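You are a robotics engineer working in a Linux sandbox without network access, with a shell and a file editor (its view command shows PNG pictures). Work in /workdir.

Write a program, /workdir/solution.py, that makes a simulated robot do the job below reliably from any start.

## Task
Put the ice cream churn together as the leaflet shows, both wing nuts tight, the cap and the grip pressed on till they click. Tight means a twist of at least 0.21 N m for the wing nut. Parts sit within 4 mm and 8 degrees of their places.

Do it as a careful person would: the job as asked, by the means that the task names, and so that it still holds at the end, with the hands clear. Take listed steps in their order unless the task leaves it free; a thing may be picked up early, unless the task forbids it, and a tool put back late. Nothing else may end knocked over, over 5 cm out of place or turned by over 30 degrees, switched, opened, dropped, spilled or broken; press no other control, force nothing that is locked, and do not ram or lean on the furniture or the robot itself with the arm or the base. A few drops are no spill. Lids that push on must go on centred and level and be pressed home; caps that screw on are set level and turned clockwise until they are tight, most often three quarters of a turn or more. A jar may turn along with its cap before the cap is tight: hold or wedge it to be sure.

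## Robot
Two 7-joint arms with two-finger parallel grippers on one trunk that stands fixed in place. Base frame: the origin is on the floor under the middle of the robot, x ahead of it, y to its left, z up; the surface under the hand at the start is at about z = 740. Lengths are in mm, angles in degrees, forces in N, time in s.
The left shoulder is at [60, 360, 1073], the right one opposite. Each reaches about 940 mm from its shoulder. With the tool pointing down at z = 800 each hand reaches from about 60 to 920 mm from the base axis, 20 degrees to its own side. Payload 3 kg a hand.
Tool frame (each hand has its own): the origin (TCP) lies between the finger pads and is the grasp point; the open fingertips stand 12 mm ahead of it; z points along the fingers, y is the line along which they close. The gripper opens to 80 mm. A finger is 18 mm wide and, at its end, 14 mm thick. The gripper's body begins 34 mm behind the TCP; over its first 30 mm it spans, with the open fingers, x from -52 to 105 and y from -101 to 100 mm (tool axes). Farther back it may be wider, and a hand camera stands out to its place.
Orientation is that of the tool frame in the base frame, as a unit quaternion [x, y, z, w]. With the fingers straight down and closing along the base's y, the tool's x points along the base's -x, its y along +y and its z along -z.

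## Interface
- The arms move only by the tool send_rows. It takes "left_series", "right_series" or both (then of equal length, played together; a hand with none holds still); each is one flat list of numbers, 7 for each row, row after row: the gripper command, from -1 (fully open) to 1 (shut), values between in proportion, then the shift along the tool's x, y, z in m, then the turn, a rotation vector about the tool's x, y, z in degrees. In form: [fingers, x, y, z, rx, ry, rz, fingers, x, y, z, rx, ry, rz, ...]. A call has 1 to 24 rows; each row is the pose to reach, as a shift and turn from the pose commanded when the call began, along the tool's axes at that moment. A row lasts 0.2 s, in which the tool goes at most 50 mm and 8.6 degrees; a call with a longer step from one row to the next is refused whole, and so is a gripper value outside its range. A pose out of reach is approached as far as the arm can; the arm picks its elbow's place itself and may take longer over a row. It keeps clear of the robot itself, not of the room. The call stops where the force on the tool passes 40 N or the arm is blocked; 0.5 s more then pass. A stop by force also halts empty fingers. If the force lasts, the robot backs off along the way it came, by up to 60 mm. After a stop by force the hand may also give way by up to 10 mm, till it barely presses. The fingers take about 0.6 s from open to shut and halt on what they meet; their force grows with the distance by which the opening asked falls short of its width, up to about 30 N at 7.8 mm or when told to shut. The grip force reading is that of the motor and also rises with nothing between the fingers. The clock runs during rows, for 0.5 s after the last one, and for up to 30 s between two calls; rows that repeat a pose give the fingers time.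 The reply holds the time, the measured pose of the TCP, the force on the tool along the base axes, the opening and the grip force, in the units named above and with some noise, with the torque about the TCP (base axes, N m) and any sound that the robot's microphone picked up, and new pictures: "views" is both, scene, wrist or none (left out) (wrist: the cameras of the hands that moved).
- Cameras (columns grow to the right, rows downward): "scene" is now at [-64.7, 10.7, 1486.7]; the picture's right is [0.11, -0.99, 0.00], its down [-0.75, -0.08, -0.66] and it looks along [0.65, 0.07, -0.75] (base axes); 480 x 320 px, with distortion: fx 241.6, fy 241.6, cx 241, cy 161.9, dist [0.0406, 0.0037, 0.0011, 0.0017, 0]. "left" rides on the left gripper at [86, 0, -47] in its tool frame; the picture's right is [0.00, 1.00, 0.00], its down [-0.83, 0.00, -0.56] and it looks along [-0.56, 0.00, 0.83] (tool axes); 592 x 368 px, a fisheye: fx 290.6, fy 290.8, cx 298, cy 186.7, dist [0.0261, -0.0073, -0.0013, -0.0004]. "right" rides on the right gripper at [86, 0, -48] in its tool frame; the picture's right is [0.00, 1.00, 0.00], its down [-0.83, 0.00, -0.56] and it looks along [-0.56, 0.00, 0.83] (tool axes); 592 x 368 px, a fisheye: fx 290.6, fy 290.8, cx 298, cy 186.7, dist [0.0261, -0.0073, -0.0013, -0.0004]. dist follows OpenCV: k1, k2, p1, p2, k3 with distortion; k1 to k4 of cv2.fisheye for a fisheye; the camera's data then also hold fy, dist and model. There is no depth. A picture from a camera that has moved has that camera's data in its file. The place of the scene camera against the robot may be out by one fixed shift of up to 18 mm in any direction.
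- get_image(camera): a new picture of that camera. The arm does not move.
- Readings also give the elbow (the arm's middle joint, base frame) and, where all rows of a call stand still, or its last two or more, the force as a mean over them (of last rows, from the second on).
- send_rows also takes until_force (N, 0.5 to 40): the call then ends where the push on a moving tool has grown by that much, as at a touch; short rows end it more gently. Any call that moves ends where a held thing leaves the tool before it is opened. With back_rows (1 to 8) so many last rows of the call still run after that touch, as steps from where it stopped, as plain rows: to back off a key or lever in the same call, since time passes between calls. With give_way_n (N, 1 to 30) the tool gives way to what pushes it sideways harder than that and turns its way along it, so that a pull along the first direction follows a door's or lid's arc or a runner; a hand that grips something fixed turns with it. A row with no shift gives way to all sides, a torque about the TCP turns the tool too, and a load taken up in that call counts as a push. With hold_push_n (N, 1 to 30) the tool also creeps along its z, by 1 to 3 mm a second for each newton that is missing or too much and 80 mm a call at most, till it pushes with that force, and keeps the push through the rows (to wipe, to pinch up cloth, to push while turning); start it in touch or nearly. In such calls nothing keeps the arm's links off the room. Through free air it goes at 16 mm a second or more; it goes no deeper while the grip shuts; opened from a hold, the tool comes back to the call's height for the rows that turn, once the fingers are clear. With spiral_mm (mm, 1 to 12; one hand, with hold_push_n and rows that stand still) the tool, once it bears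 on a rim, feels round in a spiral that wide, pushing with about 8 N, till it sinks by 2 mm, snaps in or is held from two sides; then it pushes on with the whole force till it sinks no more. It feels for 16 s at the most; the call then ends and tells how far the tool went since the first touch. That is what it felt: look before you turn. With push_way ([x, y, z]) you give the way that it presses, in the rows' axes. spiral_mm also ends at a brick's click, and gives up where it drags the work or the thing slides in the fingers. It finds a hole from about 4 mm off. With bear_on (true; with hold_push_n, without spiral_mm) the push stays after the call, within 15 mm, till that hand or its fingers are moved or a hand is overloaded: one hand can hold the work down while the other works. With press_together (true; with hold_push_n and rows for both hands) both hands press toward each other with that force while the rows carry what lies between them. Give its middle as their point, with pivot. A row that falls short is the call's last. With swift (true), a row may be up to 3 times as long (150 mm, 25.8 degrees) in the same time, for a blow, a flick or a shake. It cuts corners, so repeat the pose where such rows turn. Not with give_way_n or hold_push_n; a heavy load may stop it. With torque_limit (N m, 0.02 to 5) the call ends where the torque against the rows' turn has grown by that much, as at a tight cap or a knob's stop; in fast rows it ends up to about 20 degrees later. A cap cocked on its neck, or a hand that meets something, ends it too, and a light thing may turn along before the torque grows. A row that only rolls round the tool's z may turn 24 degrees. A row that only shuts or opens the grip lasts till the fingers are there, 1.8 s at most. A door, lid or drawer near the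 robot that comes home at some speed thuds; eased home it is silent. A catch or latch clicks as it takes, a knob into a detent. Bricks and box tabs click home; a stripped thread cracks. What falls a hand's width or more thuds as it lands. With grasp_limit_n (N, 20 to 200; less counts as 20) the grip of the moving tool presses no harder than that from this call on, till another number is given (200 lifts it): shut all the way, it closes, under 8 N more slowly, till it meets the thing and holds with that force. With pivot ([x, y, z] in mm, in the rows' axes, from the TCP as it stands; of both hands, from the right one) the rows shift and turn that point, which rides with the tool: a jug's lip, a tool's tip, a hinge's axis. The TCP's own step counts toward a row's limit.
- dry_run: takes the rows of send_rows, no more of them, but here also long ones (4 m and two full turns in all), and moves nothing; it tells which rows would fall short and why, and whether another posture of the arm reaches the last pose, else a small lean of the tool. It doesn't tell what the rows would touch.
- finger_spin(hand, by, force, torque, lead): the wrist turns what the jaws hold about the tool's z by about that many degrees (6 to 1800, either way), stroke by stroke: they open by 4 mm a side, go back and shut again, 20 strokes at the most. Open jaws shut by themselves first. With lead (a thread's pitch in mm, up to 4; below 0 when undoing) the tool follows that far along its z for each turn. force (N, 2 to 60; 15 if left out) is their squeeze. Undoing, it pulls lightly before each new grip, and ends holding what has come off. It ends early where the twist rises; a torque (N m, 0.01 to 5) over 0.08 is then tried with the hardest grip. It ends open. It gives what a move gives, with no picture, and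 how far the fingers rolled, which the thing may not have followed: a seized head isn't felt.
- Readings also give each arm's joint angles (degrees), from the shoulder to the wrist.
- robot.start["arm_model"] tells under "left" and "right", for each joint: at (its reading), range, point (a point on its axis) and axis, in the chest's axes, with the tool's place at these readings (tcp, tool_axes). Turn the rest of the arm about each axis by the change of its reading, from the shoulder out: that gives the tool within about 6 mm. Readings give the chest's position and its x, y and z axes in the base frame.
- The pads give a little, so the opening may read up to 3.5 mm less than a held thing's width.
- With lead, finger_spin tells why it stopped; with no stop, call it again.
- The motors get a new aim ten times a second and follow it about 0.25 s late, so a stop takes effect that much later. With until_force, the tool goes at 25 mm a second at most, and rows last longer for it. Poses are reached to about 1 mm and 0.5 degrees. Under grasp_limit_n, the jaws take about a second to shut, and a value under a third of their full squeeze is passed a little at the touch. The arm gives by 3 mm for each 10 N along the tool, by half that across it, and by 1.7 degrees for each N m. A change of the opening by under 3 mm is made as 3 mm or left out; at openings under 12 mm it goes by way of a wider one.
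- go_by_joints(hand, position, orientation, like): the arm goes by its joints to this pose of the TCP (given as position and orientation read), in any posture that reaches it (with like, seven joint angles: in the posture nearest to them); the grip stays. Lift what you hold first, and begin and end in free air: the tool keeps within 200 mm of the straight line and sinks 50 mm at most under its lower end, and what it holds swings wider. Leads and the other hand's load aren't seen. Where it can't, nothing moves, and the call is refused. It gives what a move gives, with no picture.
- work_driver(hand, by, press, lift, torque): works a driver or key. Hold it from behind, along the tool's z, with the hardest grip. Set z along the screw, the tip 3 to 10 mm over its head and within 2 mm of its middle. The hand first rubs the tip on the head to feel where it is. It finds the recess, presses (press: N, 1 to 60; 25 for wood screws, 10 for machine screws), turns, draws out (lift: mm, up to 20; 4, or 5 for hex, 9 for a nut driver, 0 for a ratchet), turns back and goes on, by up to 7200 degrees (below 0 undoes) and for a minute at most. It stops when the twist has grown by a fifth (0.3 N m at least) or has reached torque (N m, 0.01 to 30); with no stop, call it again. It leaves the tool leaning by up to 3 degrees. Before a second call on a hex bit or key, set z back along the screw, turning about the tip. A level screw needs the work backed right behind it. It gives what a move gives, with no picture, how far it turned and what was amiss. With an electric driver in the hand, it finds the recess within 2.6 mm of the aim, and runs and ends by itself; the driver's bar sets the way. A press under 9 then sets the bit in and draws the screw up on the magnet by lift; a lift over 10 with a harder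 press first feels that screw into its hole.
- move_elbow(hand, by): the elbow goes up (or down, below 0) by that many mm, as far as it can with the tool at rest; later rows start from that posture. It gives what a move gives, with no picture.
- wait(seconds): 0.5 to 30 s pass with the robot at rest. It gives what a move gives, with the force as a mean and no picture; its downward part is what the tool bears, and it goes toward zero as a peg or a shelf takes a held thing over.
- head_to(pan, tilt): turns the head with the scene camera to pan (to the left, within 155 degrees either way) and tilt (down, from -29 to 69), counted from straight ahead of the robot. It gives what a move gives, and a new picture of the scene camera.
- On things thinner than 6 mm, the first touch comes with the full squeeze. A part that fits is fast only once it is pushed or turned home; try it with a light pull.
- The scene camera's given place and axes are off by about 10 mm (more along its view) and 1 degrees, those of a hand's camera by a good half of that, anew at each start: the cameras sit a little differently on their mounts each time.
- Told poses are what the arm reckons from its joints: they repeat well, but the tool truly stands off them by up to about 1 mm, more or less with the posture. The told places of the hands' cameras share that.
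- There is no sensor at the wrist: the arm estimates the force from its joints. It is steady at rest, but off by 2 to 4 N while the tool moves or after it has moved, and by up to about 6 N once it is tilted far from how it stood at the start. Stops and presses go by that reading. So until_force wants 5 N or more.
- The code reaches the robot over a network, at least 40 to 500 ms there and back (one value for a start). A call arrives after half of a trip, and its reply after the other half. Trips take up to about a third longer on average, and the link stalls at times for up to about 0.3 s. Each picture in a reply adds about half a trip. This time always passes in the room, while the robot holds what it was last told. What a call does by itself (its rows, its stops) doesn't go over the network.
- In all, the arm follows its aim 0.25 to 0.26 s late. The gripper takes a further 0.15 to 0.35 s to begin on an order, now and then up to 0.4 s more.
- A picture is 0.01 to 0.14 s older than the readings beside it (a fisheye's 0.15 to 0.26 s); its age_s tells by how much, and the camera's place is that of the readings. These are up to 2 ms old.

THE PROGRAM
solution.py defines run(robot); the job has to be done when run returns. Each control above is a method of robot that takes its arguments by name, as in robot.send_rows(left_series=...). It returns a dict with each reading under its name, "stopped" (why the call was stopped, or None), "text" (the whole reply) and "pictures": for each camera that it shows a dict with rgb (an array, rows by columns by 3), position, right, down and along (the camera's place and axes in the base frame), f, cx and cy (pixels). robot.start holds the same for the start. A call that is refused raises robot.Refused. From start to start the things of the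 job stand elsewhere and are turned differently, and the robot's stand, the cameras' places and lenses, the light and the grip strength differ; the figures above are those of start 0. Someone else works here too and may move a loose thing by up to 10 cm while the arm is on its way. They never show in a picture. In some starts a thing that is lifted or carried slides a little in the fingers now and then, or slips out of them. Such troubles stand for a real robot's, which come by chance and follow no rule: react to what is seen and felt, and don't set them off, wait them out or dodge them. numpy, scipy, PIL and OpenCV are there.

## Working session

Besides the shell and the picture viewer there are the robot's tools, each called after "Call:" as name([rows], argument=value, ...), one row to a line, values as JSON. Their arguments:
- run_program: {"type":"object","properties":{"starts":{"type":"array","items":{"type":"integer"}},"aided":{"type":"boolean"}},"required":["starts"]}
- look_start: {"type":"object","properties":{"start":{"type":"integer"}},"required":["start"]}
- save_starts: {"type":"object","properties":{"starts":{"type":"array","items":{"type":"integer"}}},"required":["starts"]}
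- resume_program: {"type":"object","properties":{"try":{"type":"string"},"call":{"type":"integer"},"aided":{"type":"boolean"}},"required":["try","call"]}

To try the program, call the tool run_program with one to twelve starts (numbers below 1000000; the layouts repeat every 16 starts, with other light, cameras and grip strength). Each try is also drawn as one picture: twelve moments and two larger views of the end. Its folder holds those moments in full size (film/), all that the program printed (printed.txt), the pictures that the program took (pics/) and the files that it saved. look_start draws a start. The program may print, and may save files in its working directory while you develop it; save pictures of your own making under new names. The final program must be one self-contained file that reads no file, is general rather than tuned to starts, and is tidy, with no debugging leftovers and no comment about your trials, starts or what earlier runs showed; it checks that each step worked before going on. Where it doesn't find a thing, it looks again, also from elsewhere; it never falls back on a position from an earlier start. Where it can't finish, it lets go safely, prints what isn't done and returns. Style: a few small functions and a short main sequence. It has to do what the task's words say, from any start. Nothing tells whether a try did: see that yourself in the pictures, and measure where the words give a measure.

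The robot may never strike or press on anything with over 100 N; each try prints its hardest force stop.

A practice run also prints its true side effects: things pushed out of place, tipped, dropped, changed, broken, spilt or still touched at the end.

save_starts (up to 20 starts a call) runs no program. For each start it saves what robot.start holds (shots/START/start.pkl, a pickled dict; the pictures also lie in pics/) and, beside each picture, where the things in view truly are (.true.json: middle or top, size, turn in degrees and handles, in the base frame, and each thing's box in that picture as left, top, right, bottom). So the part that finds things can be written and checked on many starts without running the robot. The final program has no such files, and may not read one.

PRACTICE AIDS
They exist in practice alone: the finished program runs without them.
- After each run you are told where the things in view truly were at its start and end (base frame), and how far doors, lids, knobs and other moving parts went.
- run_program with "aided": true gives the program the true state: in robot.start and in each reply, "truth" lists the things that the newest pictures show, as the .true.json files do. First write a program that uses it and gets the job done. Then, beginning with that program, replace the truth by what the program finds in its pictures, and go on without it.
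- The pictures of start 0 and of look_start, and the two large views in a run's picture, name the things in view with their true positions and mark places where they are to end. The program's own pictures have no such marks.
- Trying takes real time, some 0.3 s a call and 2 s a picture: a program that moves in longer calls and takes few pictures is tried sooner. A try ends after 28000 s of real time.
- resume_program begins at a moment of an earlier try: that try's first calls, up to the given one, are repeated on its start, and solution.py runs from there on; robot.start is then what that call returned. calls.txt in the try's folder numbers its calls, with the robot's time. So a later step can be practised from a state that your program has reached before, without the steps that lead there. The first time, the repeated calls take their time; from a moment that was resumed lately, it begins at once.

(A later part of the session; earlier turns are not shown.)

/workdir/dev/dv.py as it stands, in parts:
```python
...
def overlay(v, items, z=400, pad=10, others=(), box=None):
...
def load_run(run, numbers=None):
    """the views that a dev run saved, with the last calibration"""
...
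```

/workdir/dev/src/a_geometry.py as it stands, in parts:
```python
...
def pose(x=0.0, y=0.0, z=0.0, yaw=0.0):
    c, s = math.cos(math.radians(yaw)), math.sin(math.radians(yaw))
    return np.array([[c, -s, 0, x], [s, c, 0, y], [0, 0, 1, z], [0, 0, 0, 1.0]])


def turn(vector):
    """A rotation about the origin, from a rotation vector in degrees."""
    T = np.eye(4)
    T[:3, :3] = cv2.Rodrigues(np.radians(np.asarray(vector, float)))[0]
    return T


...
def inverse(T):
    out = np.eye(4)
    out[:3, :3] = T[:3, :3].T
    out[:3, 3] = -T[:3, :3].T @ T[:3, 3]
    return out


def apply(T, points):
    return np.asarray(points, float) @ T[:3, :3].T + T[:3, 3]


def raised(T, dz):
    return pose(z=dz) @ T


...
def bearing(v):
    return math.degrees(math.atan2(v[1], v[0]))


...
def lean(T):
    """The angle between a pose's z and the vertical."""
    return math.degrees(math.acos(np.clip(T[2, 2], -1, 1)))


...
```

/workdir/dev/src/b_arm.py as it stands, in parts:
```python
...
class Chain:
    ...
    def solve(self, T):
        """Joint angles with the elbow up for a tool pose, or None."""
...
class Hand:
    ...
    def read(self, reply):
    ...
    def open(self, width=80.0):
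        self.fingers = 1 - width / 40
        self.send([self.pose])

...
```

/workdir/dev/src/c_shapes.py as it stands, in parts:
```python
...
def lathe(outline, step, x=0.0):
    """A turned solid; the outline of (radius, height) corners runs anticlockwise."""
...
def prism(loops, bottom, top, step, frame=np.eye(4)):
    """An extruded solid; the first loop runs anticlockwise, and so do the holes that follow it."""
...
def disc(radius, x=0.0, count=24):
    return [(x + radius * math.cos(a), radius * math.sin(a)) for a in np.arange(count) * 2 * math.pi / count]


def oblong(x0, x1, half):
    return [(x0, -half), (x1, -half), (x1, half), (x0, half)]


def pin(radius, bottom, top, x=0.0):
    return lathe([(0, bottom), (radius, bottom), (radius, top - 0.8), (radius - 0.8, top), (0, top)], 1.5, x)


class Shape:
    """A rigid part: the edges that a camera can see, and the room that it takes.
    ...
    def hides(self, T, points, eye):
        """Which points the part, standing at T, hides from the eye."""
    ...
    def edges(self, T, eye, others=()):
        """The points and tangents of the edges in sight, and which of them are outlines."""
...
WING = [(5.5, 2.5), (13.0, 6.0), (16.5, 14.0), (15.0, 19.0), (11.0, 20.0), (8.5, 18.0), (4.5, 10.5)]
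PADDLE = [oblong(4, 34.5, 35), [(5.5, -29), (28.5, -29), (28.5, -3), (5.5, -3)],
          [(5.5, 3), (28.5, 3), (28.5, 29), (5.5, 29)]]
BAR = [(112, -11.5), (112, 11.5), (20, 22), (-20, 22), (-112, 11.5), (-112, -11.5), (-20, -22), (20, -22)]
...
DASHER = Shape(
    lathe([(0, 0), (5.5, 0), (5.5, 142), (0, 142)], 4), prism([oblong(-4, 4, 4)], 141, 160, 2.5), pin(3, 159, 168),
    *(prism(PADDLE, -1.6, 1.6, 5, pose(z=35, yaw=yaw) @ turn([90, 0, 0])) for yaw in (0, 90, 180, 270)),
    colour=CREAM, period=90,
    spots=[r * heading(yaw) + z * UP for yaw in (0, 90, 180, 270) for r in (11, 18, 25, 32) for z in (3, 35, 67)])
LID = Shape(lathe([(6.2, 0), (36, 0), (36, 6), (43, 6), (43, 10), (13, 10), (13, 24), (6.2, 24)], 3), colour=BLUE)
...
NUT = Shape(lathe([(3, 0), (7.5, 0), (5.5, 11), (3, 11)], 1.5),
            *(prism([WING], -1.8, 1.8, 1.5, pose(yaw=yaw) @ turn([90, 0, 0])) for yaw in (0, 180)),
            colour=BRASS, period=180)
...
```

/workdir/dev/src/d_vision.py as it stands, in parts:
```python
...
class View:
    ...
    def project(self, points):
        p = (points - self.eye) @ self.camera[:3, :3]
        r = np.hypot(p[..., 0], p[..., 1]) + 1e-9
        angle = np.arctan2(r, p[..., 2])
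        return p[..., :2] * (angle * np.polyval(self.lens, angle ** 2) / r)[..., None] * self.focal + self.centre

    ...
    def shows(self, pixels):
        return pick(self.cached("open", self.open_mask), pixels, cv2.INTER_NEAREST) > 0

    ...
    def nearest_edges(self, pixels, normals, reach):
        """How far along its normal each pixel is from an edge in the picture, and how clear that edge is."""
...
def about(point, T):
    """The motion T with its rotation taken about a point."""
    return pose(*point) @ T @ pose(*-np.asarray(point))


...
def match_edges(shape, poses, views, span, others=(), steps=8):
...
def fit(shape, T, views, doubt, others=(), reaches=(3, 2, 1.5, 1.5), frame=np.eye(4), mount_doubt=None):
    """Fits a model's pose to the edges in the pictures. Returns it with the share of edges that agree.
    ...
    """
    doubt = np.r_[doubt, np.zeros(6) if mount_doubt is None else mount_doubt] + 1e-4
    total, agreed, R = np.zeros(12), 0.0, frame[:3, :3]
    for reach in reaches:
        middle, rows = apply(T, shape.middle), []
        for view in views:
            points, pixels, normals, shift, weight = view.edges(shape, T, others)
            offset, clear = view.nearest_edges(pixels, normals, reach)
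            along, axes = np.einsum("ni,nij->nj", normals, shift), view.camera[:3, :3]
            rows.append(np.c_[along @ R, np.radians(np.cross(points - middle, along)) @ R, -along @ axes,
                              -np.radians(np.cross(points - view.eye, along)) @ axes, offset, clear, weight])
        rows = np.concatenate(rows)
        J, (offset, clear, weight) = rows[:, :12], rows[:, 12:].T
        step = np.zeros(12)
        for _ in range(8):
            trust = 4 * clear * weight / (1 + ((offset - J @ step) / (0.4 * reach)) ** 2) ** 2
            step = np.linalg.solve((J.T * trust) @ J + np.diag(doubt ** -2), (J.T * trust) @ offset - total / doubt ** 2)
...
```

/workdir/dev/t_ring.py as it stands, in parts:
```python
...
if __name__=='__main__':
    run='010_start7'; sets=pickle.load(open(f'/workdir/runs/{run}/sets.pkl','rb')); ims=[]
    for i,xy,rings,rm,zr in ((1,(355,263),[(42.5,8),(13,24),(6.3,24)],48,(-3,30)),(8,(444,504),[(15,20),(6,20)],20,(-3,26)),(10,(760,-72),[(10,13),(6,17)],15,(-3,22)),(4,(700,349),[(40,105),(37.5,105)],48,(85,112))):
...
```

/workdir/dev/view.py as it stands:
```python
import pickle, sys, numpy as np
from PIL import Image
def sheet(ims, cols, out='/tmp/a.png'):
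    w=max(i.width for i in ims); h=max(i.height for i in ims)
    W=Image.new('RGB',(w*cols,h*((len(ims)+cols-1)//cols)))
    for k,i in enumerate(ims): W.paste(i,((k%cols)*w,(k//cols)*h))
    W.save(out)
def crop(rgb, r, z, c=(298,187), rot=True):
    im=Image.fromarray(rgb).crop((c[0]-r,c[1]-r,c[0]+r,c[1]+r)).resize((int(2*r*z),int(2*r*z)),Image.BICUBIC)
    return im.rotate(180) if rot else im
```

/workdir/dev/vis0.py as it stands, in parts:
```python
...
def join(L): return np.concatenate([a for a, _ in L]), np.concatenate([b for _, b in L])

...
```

View /tmp/b.png

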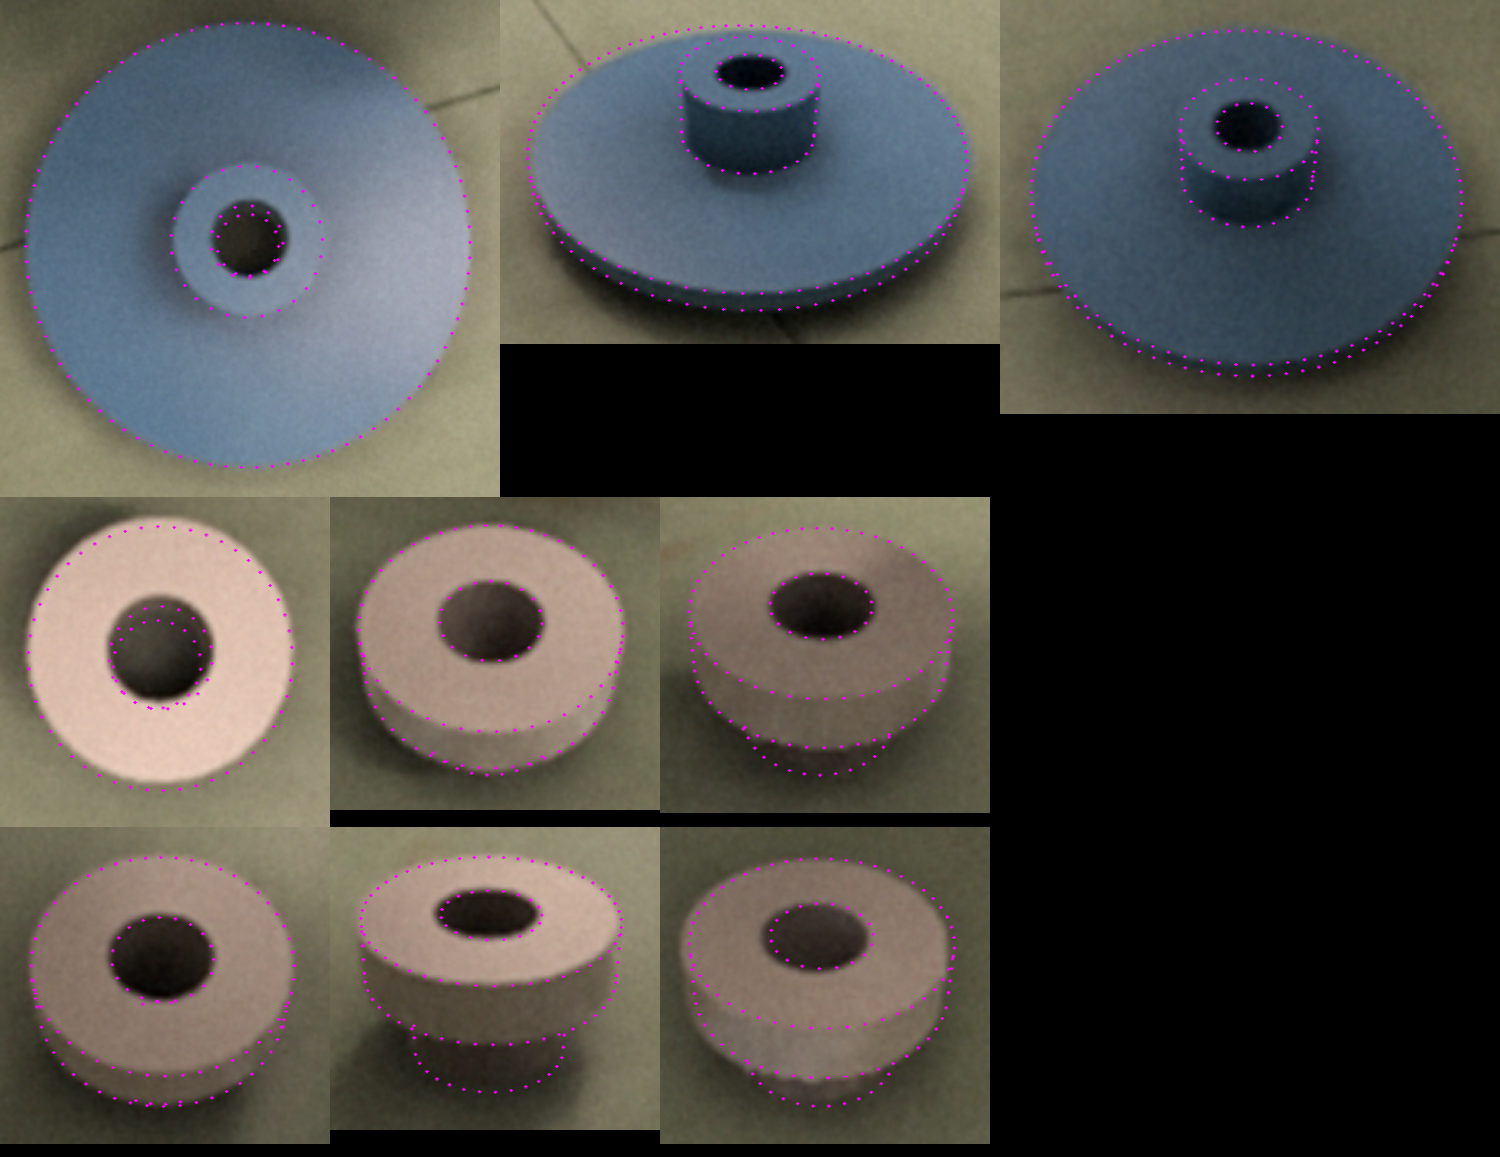

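View /tmp/a.png

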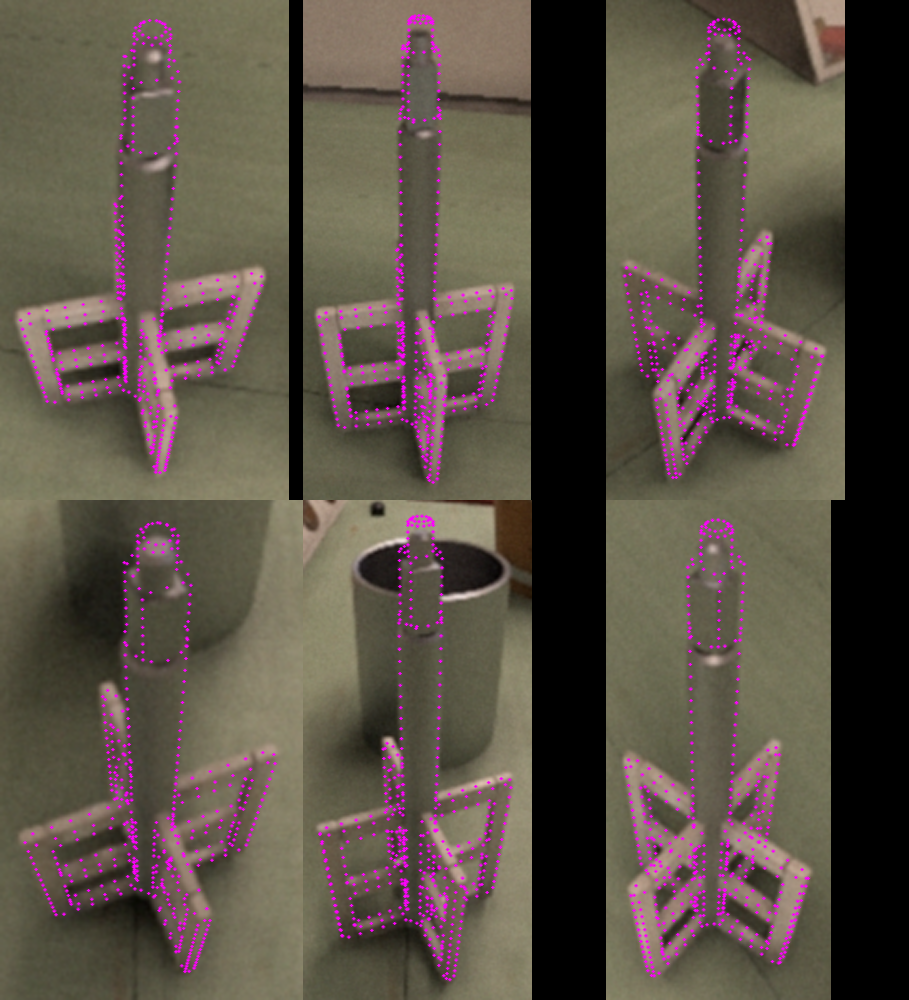

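```bash
cd /workdir/dev; cat > t_par.py <<'EOF'
from dv import *
import dv
def vis_index(S,T,v,others):
    to_eye = apply(inverse(T), v.eye) - S.points
    first, second = ((n * to_eye).sum(1) > 0 for n in S.normals); outline = first != second
    keep = np.flatnonzero(outline | (S.crease & first))
    for shape, at in [(S, T), *others]: keep = keep[~shape.hides(at, apply(T, S.points[keep]), v.eye)]
    return keep[v.shows(v.project(apply(T,S.points[keep])))]
def parfit(build,P,sets,doubt=(3,3,0.01,0.01,0.01,5),prior=2.0,reaches=(4,3,3,2,2,1.5,1.5,1.5),off=0.5):
    """sets: list of [T,views,others]"""
    names=list(P); P=dict(P); P0=dict(P); nv=sum(len(s[1]) for s in sets); N=len(names)+6*len(sets)+3*nv
    D=np.r_[[prior]*len(names),np.tile(doubt,len(sets)),[off]*(3*nv)]; tot=np.zeros(N)
    for reach in reaches:
        S=build(**P); dS=[]
        for n in names:
            for e in (1e-3,-1e-3):
                S2=build(**{**P,n:P[n]+e})
                if len(S2.points)==len(S.points): dS.append((S2.points-S.points)/e); break
        Js=[];rest=[];iv=0
        for k,(T,views,others) in enumerate(sets):
            for v in views:
                o=len(names)+6*len(sets)+3*iv; iv+=1; U=pose(*tot[o:o+3])@T; v.T=U
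                idx=vis_index(S,U,v,others); pts,px,nr,sh,w=v.edges(S,U,others)
                offs,clear=v.nearest_edges(px,nr,reach); al=np.einsum('ni,nij->nj',nr,sh); J=np.zeros((len(px),N))
                for j,d in enumerate(dS): J[:,j]=(al*(d[idx]@T[:3,:3].T)).sum(1)
                a=len(names)+6*k; J[:,a:a+3]=al; J[:,a+3:a+6]=np.radians(np.cross(pts-apply(T,S.middle),al)); J[:,o:o+3]=al
                Js.append(J); rest.append(np.c_[offs,clear,w])
        J=np.concatenate(Js); offs,clear,w=np.concatenate(rest).T; step=np.zeros(N)
        for _ in range(8):
            t=4*clear*w/(1+((offs-J@step)/(0.4*reach))**2)**2; A=(J.T*t)@J+np.diag(D**-2.)
            step=np.linalg.solve(A,(J.T*t)@offs-tot/D**2)
        tot+=step
        for j,n in enumerate(names): P[n]+=step[j]
        for k,s in enumerate(sets):
            a=len(names)+6*k; s[0]=pose(*step[a:a+3])@about(apply(s[0],S.middle),turn(step[a+3:a+6]))@s[0]
    sd=np.sqrt(np.diag(np.linalg.inv(A)))
    print(' '.join('%s=%.2f(%.2f)'%(n,P[n],sd[j]) for j,n in enumerate(names)),'agreed %.2f'%((clear*w)[abs(offs-J@step)<0.7].sum()/w.sum()))
    for s in sets: print(s[0][:3,3],lean(s[0]),bearing(s[0][:3,0]))
    print('view offsets',tot[len(names)+6*len(sets):].reshape(-1,3).round(1).tolist())
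    return build(**P),P
def getset(i,run='010_start7',z=None):
    sets=pickle.load(open(f'/workdir/runs/{run}/sets.pkl','rb')); V,H,b=load_run(run,sets[i]); views=[V[k] for k in sets[i]]
    S=b.parts[i].shape; T=views[0].poses[i]
    others=[(p.shape,P) for j,(p,P) in enumerate(zip(b.parts,views[0].poses)) if j!=i]
    if z is not None: T=raised(T,z-T[2,3])
    T=match_edges(S,[T],views,4,others)[0]
    return [T,views,others]
EOF
cat > t_d.py <<'EOF'
from t_par import *
def build(R=5.5,z1=141,z2=157,z3=168,a=4,rp=3,top=73,bot=2,w=1.6,ro=34.5,ri=28.5,b1=8,b2=34,b3=41,b4=67):
    PAD=[[(4,bot),(ro,bot),(ro,top),(4,top)],[(5.6,b1),(ri,b1),(ri,b2),(5.6,b2)],[(5.6,b3),(ri,b3),(ri,b4),(5.6,b4)]]
    return Shape(lathe([(0,0),(R,0),(R,z1),(0,z1)],3),prism([oblong(-a,a,a)],z1-1,z2,1.5),pin(rp,z2-1,z3),*(prism(PAD,-w,w,4,pose(yaw=y)@turn([90,0,0])) for y in (0,90,180,270)))
import inspect
P={k:v.default for k,v in inspect.signature(build).parameters.items()}
s=getset(9,z=740); S,P=parfit(build,P,[s])
ims=[]
for v in s[1][:8]:
    c=v.project(apply(v.T,[[0,0,152]]))[0].astype(int); box=(c[0]-45,c[1]-55,c[0]+45,c[1]+55)
    ims.append(overlay(v,[(S,v.T)],450,others=s[2],box=np.maximum(box,0)))
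sheet(ims,4); sheet([overlay(v,[(S,v.T)],500,others=s[2],box=(lambda c:np.r_[c-[65,70],c+[65,70]].clip(0))(v.project(apply(v.T,[[0,0,38]]))[0].astype(int))) for v in s[1][:6]],3,'/tmp/b.png')
EOF
python3 t_d.py
```

```text
R=5.93(0.02) z1=140.85(0.22) z2=159.84(0.18) z3=167.94(0.17) a=3.83(0.02) rp=2.96(0.03) top=76.29(0.23) bot=0.02(0.34) w=1.94(0.02) ro=34.84(0.05) ri=28.40(0.06) b1=7.99(0.31) b2=33.53(0.29) b3=42.21(0.27) b4=68.06(0.24) agreed 0.64
[704.92 479.82 740.  ] 0.010487156665847529 21.28086349814951
view offsets [[-0.2, 0.2, 0.1], [-0.3, -0.0, -0.1], [0.1, 0.1, 0.1], [0.4, -0.3, 0.2], [0.0, 0.0, -0.2], [0.1, -0.0, -0.2], [-0.2, 0.2, 0.1], [0.2, -0.2, 0.1]]
```

View /tmp/a.png

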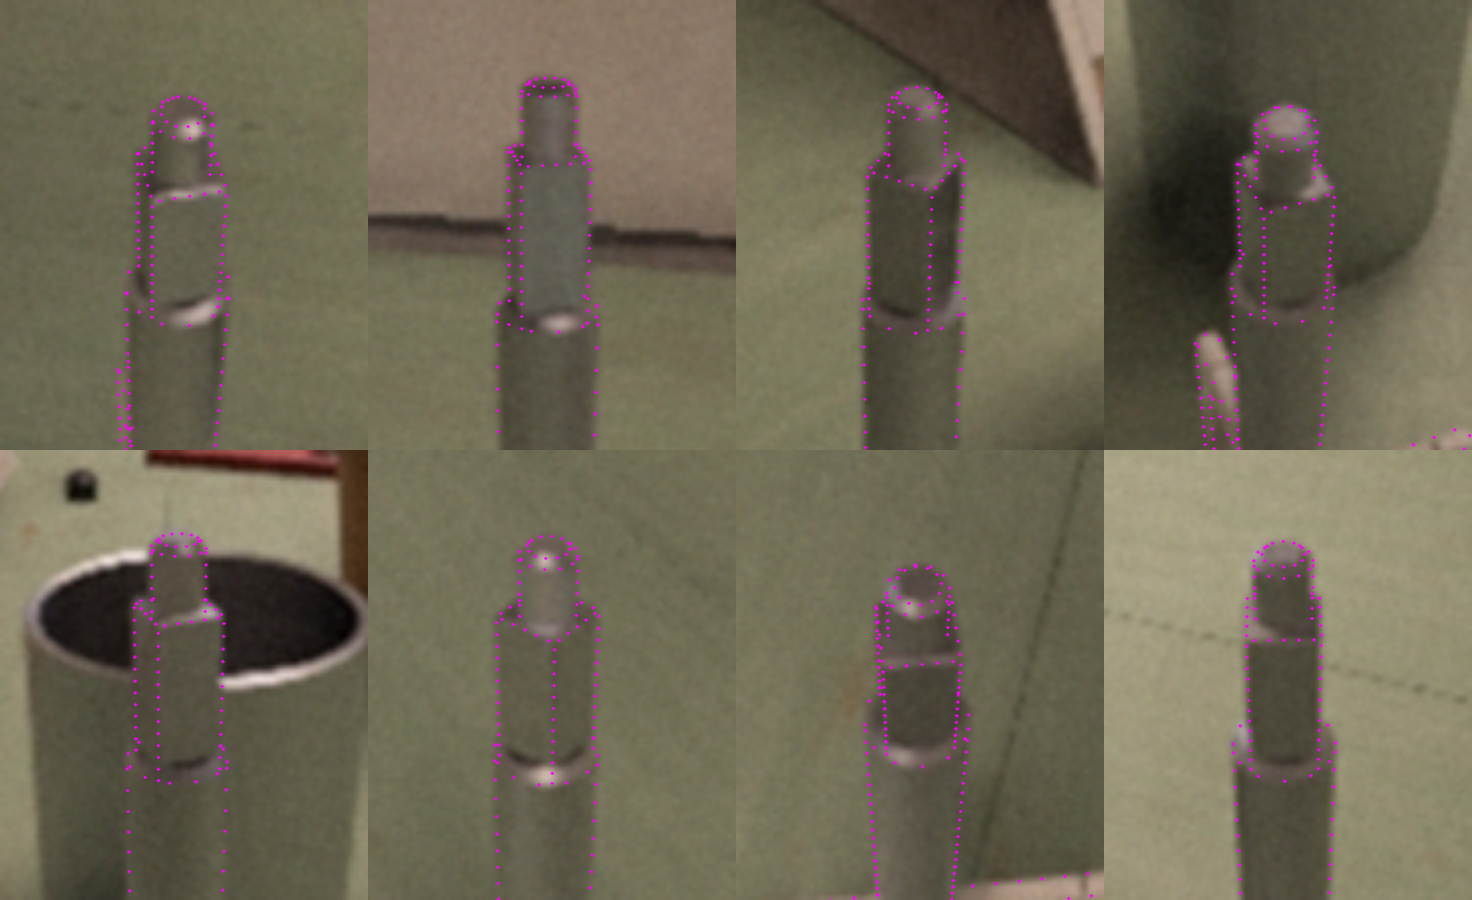

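View /tmp/b.png

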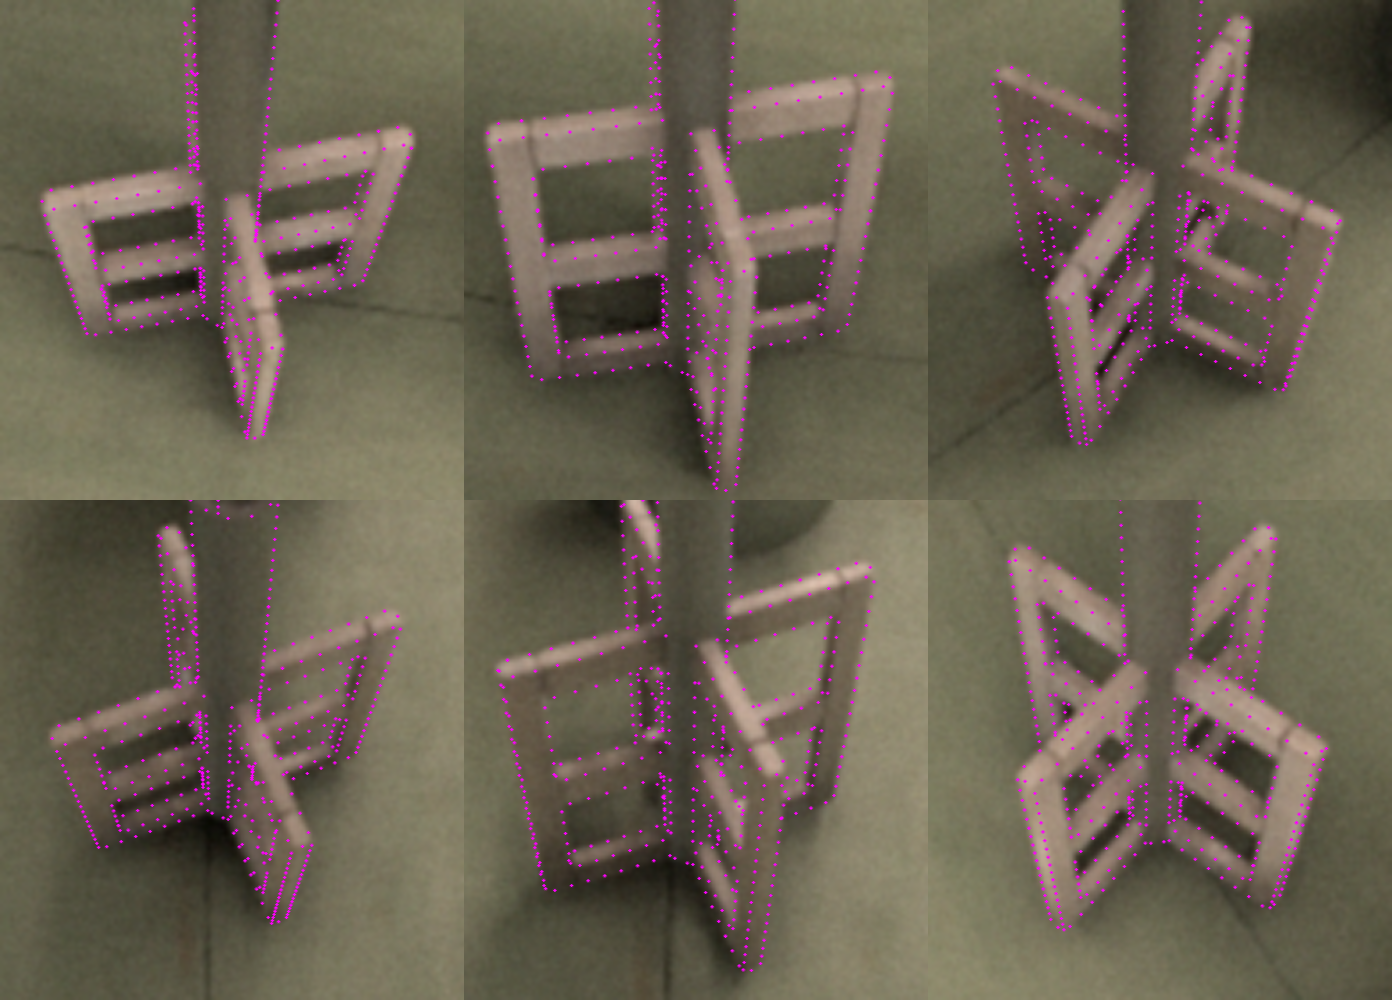

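```bash
cd /workdir/dev; python3 - <<'EOF'
p='src/c_shapes.py'; s=open(p).read()
s=s.replace("""PADDLE = [oblong(4, 34.5, 35), [(5.5, -29), (28.5, -29), (28.5, -3), (5.5, -3)],
          [(5.5, 3), (28.5, 3), (28.5, 29), (5.5, 29)]]""","""PADDLE = [oblong(4, 35, 38), [(5.6, -30), (28.4, -30), (28.4, -4), (5.6, -4)], [(5.6, 4), (28.4, 4), (28.4, 30), (5.6, 30)]]""")
s=s.replace("lathe([(0, 0), (5.5, 0), (5.5, 142), (0, 142)], 4), prism([oblong(-4, 4, 4)], 141, 160, 2.5), pin(3, 159, 168),","lathe([(0, 0), (6, 0), (6, 141), (0, 141)], 4), prism([oblong(-3.9, 3.9, 3.9)], 140, 160, 2), pin(3, 159, 168),")
s=s.replace("prism(PADDLE, -1.6, 1.6, 5, pose(z=35, yaw=yaw)","prism(PADDLE, -2, 2, 5, pose(z=38, yaw=yaw)")
s=s.replace("for z in (3, 35, 67)]","for z in (4, 38, 72)]")
open(p,'w').write(s)
EOF
cat > t_d.py <<'EOF'
from t_par import *
import inspect
def yoke(L=112,e=11.5,m=20,w=22,h=12,rc=10.3,rs=3.5,st=95):
    BAR=[(L,-e),(L,e),(m,w),(-m,w),(-L,e),(-L,-e),(-m,-w),(m,-w)]
    return Shape(prism([BAR,disc(rc),disc(rs,st,12),disc(rs,-st,12)],0,h,3))
def crank(R=13,h=16,a=4.4,w=9,t=7,X=59.5,rp=3.5,top=38,re=9,t0=0.0):
    ARM=[(10,w),(10,-w)]+[(X+y,-x) for x,y in disc(re,count=12)[:7]]
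    return Shape(prism([disc(R,count=36),oblong(-a,a,a)],0,h,2),prism([ARM],t0,t,2),pin(rp,6,top,X))
for f,i,out in ((yoke,2,'/tmp/a.png'),(crank,3,'/tmp/b.png')):
    P={k:v.default for k,v in inspect.signature(f).parameters.items()}
    s=getset(i,z=740); S,P=parfit(f,P,[s])
    sheet([overlay(v,[(S,v.T)],560,others=s[2]) for v in s[1][:6]],3,out)
EOF
python3 t_d.py
```

```text
L=112.00(0.10) e=10.89(0.03) m=20.15(0.29) w=21.88(0.03) h=11.19(0.05) rc=10.48(0.03) rs=3.59(0.03) st=95.20(0.09) agreed 0.94
[ 612.05 -140.42  740.  ] 0.001465659817828398 172.70889281240653
view offsets [[-0.2, -0.3, 0.4], [-0.1, -0.1, 0.3], [0.2, 0.2, 0.2], [0.0, 0.1, -0.3], [0.2, 0.1, -0.0], [-0.3, 0.1, -0.4], [0.2, -0.1, 0.2], [-0.1, -0.0, 0.2], [0.1, -0.0, -0.2]]
R=12.81(0.03) h=17.44(0.12) a=4.12(0.04) w=8.77(0.05) t=7.13(0.12) X=58.33(0.09) rp=3.88(0.02) top=37.38(0.13) re=8.76(0.05) t0=0.37(0.14) agreed 0.75
[349.17 129.86 740.  ] 0.00023755014738551091 -45.45594719933589
view offsets [[0.1, -0.3, 0.5], [-0.2, -0.6, 0.5], [-0.4, -0.6, 0.6], [0.1, 0.5, 0.5], [0.7, 0.9, -0.1], [-0.3, 0.0, 0.2]]
```

View /tmp/a.png

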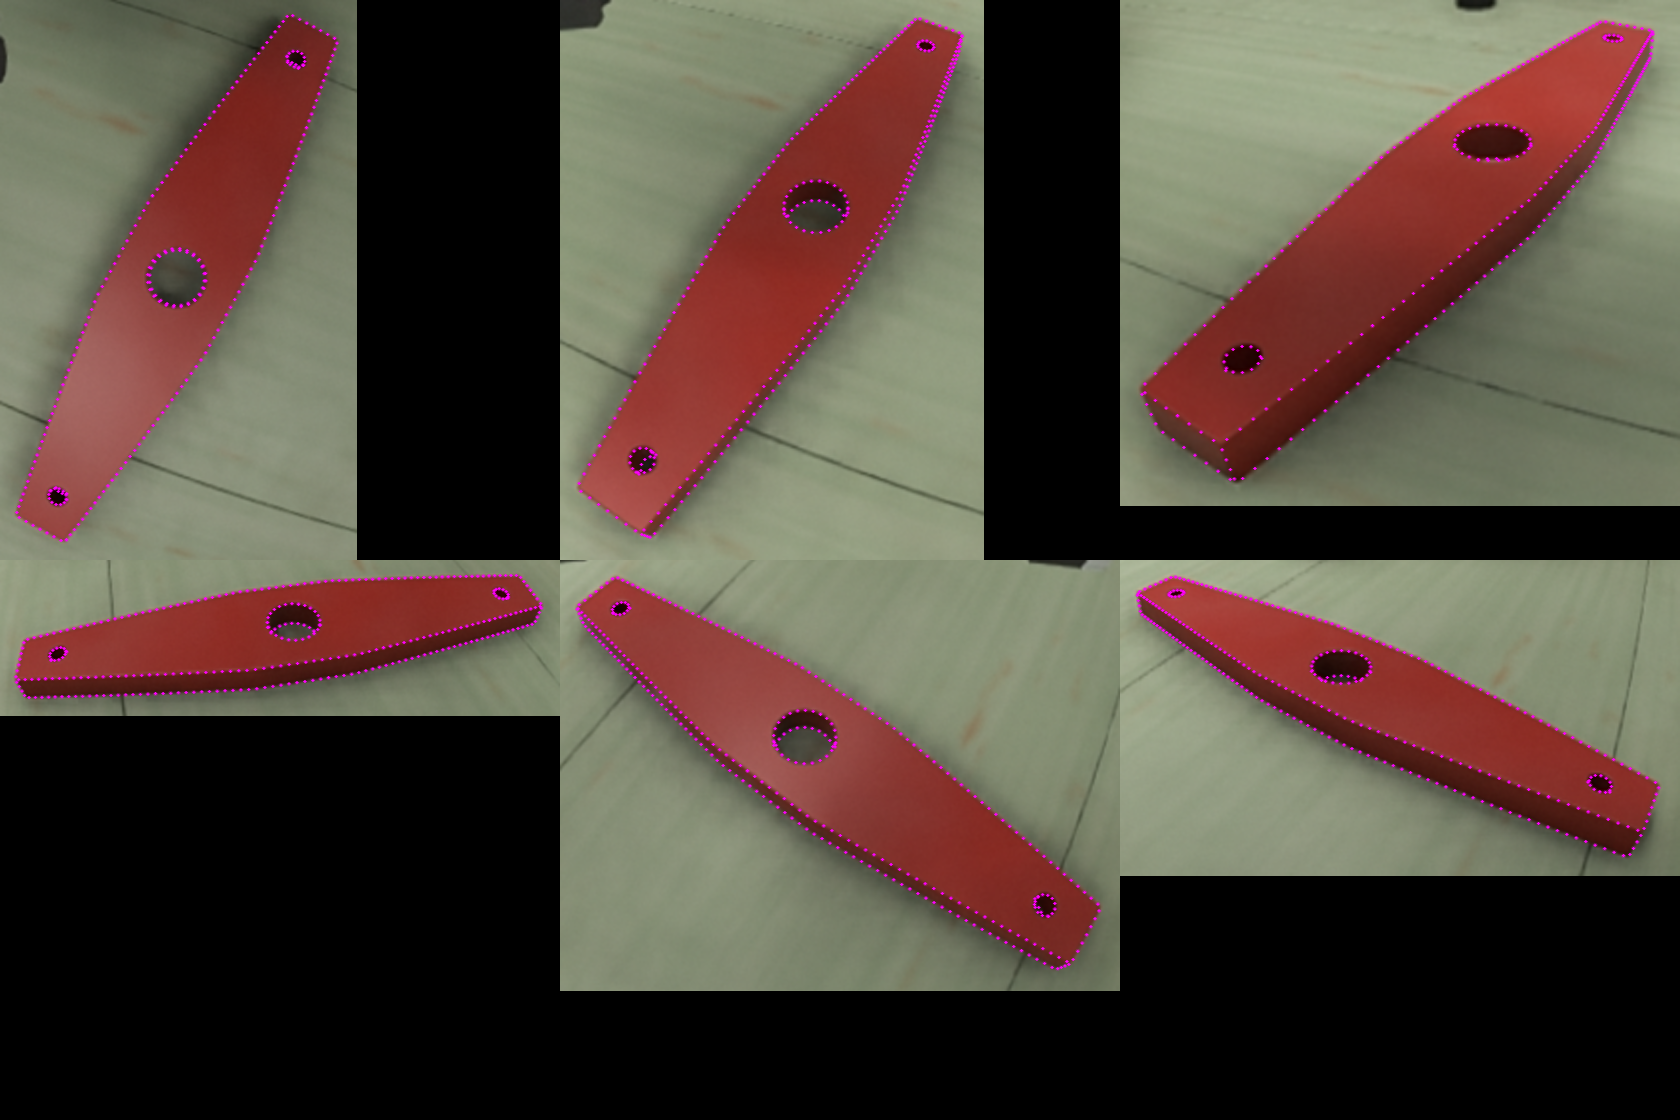

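View /tmp/b.png

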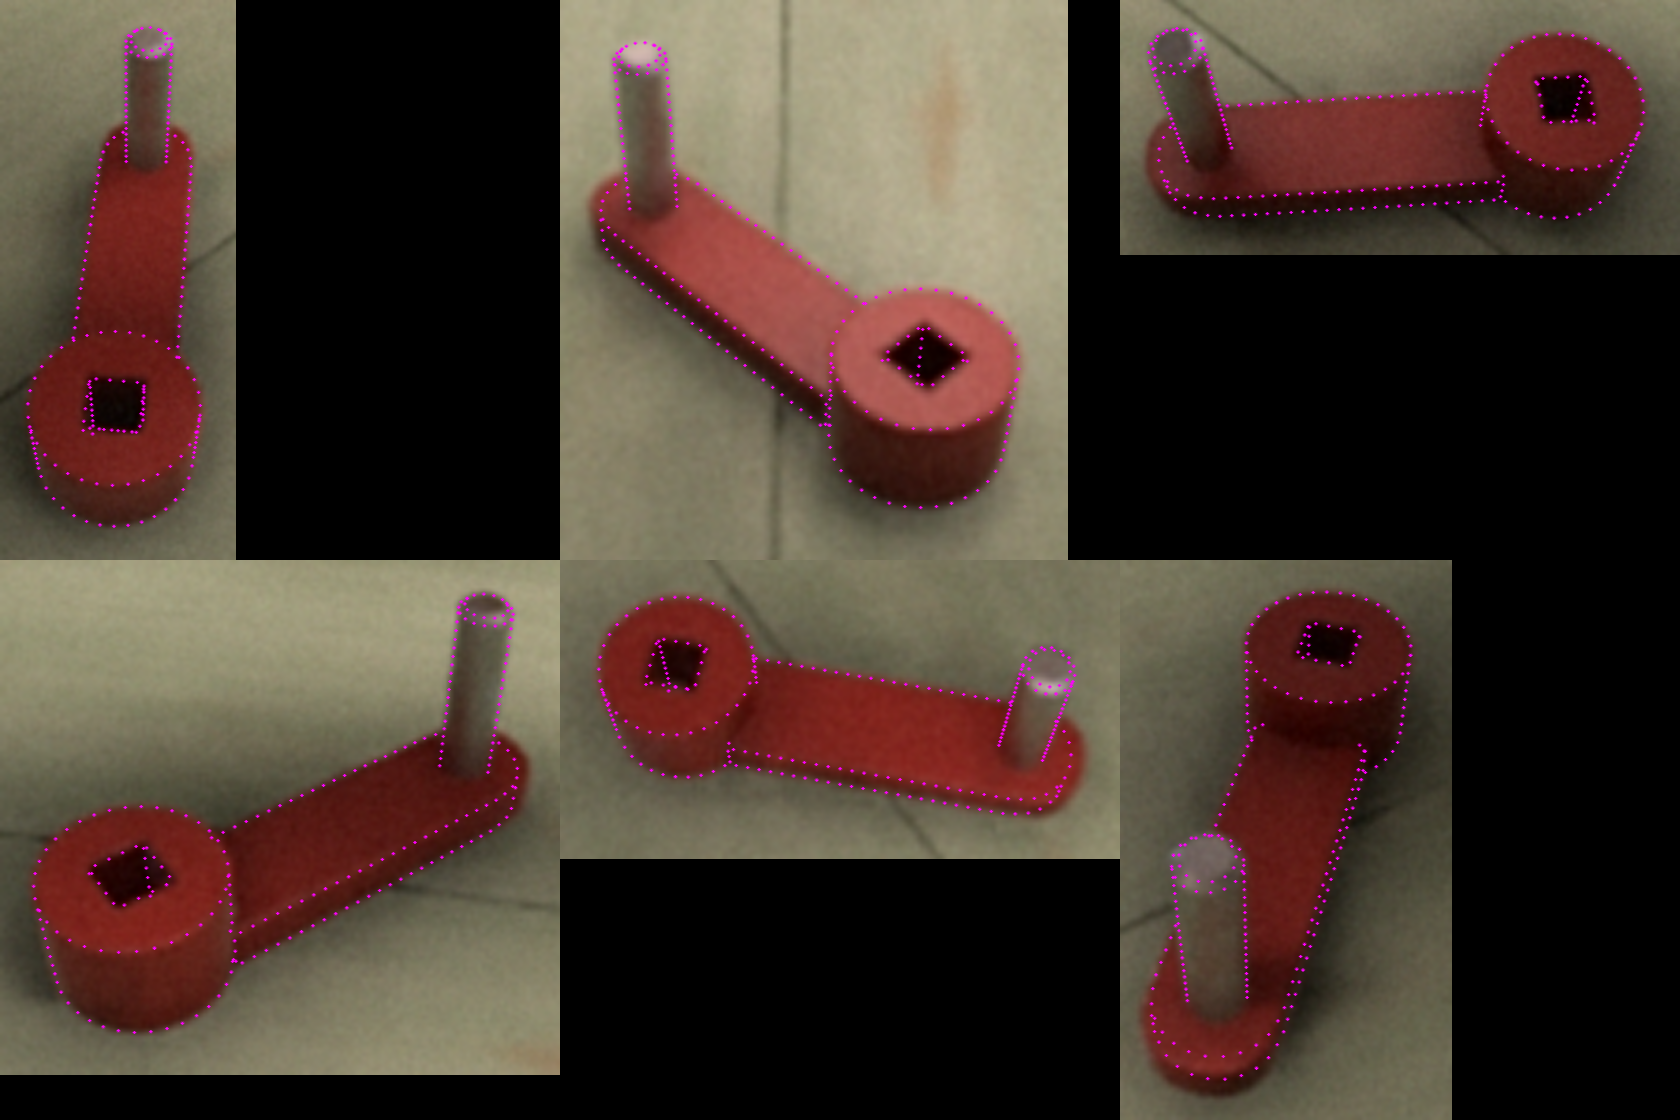

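```bash
cd /workdir/dev; cat > t_d.py <<'EOF'
from t_par import *
import inspect
def crank(R=13,h=18,a=4.3,w=9,t=8,X=58,rp=4,top=38,E=60):
    ARM=[(10,w),(10,-w)]+[(E+y,-x) for x,y in disc(w,count=12)[:7]]
    return Shape(prism([disc(R,count=36),oblong(-a,a,a)],0,h,2),prism([ARM],0,t,2),pin(rp,6,top,X))
P={k:v.default for k,v in inspect.signature(crank).parameters.items()}
s=getset(3,z=740); S,P=parfit(crank,P,[s],doubt=(3,3,1,.01,.01,5))
def grip(r0=9,z1=12,R=12.5,z2=36,r3=9.5,L=40,rb=4):
    return Shape(lathe([(rb,0),(r0,0),(R,z1),(R,z2),(r3,L),(0.1,L),(0.1,30),(rb,30)],1.5))
P={k:v.default for k,v in inspect.signature(grip).parameters.items()}
s=getset(7); S,P=parfit(grip,P,[s],doubt=(3,3,1,2,2,5))
sheet([overlay(v,[(S,v.T)],450,others=s[2]) for v in s[1][:6]],3,'/tmp/b.png')
ss=[getset(5),getset(6)]; ims=[]
for s in ss:
    s[0],a=fit(NUT,s[0],s[1],[2,2,1,3,3,5]); print(a,lean(s[0]))
    ims+=[overlay(v,[(NUT,s[0])],400,others=s[2]) for v in s[1][:8]]
sheet(ims,4)
EOF
python3 t_d.py
```

```text
R=12.78(0.04) h=17.08(0.10) a=4.08(0.04) w=8.70(0.03) t=6.84(0.10) X=58.09(0.12) rp=3.87(0.02) top=36.96(0.12) E=60.52(0.14) agreed 0.80
[349.2  129.85 741.21] 0.0003740678454188386 -45.44575654756023
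view offsets [[-0.2, -0.1, 0.2], [-0.1, -0.1, 0.2], [-0.1, -0.4, 0.3], [-0.4, 0.3, 0.1], [0.6, 0.6, -0.4], [0.3, -0.4, -0.1]]
r0=8.84(0.07) z1=11.89(0.20) R=12.51(0.04) z2=36.19(0.17) r3=10.08(0.10) L=39.56(0.13) rb=4.84(0.18) agreed 0.80
[551.1  -19.51 752.37] 90.56917146325291 -87.5836143446365
view offsets [[0.1, 0.0, 0.0], [0.3, 0.2, -0.0], [0.1, 0.1, -0.1], [-0.0, -0.2, -0.1], [-0.5, -0.1, 0.3]]
0.4776689723325696 100.62959658218492
0.4313009160407253 100.10497310338195
```

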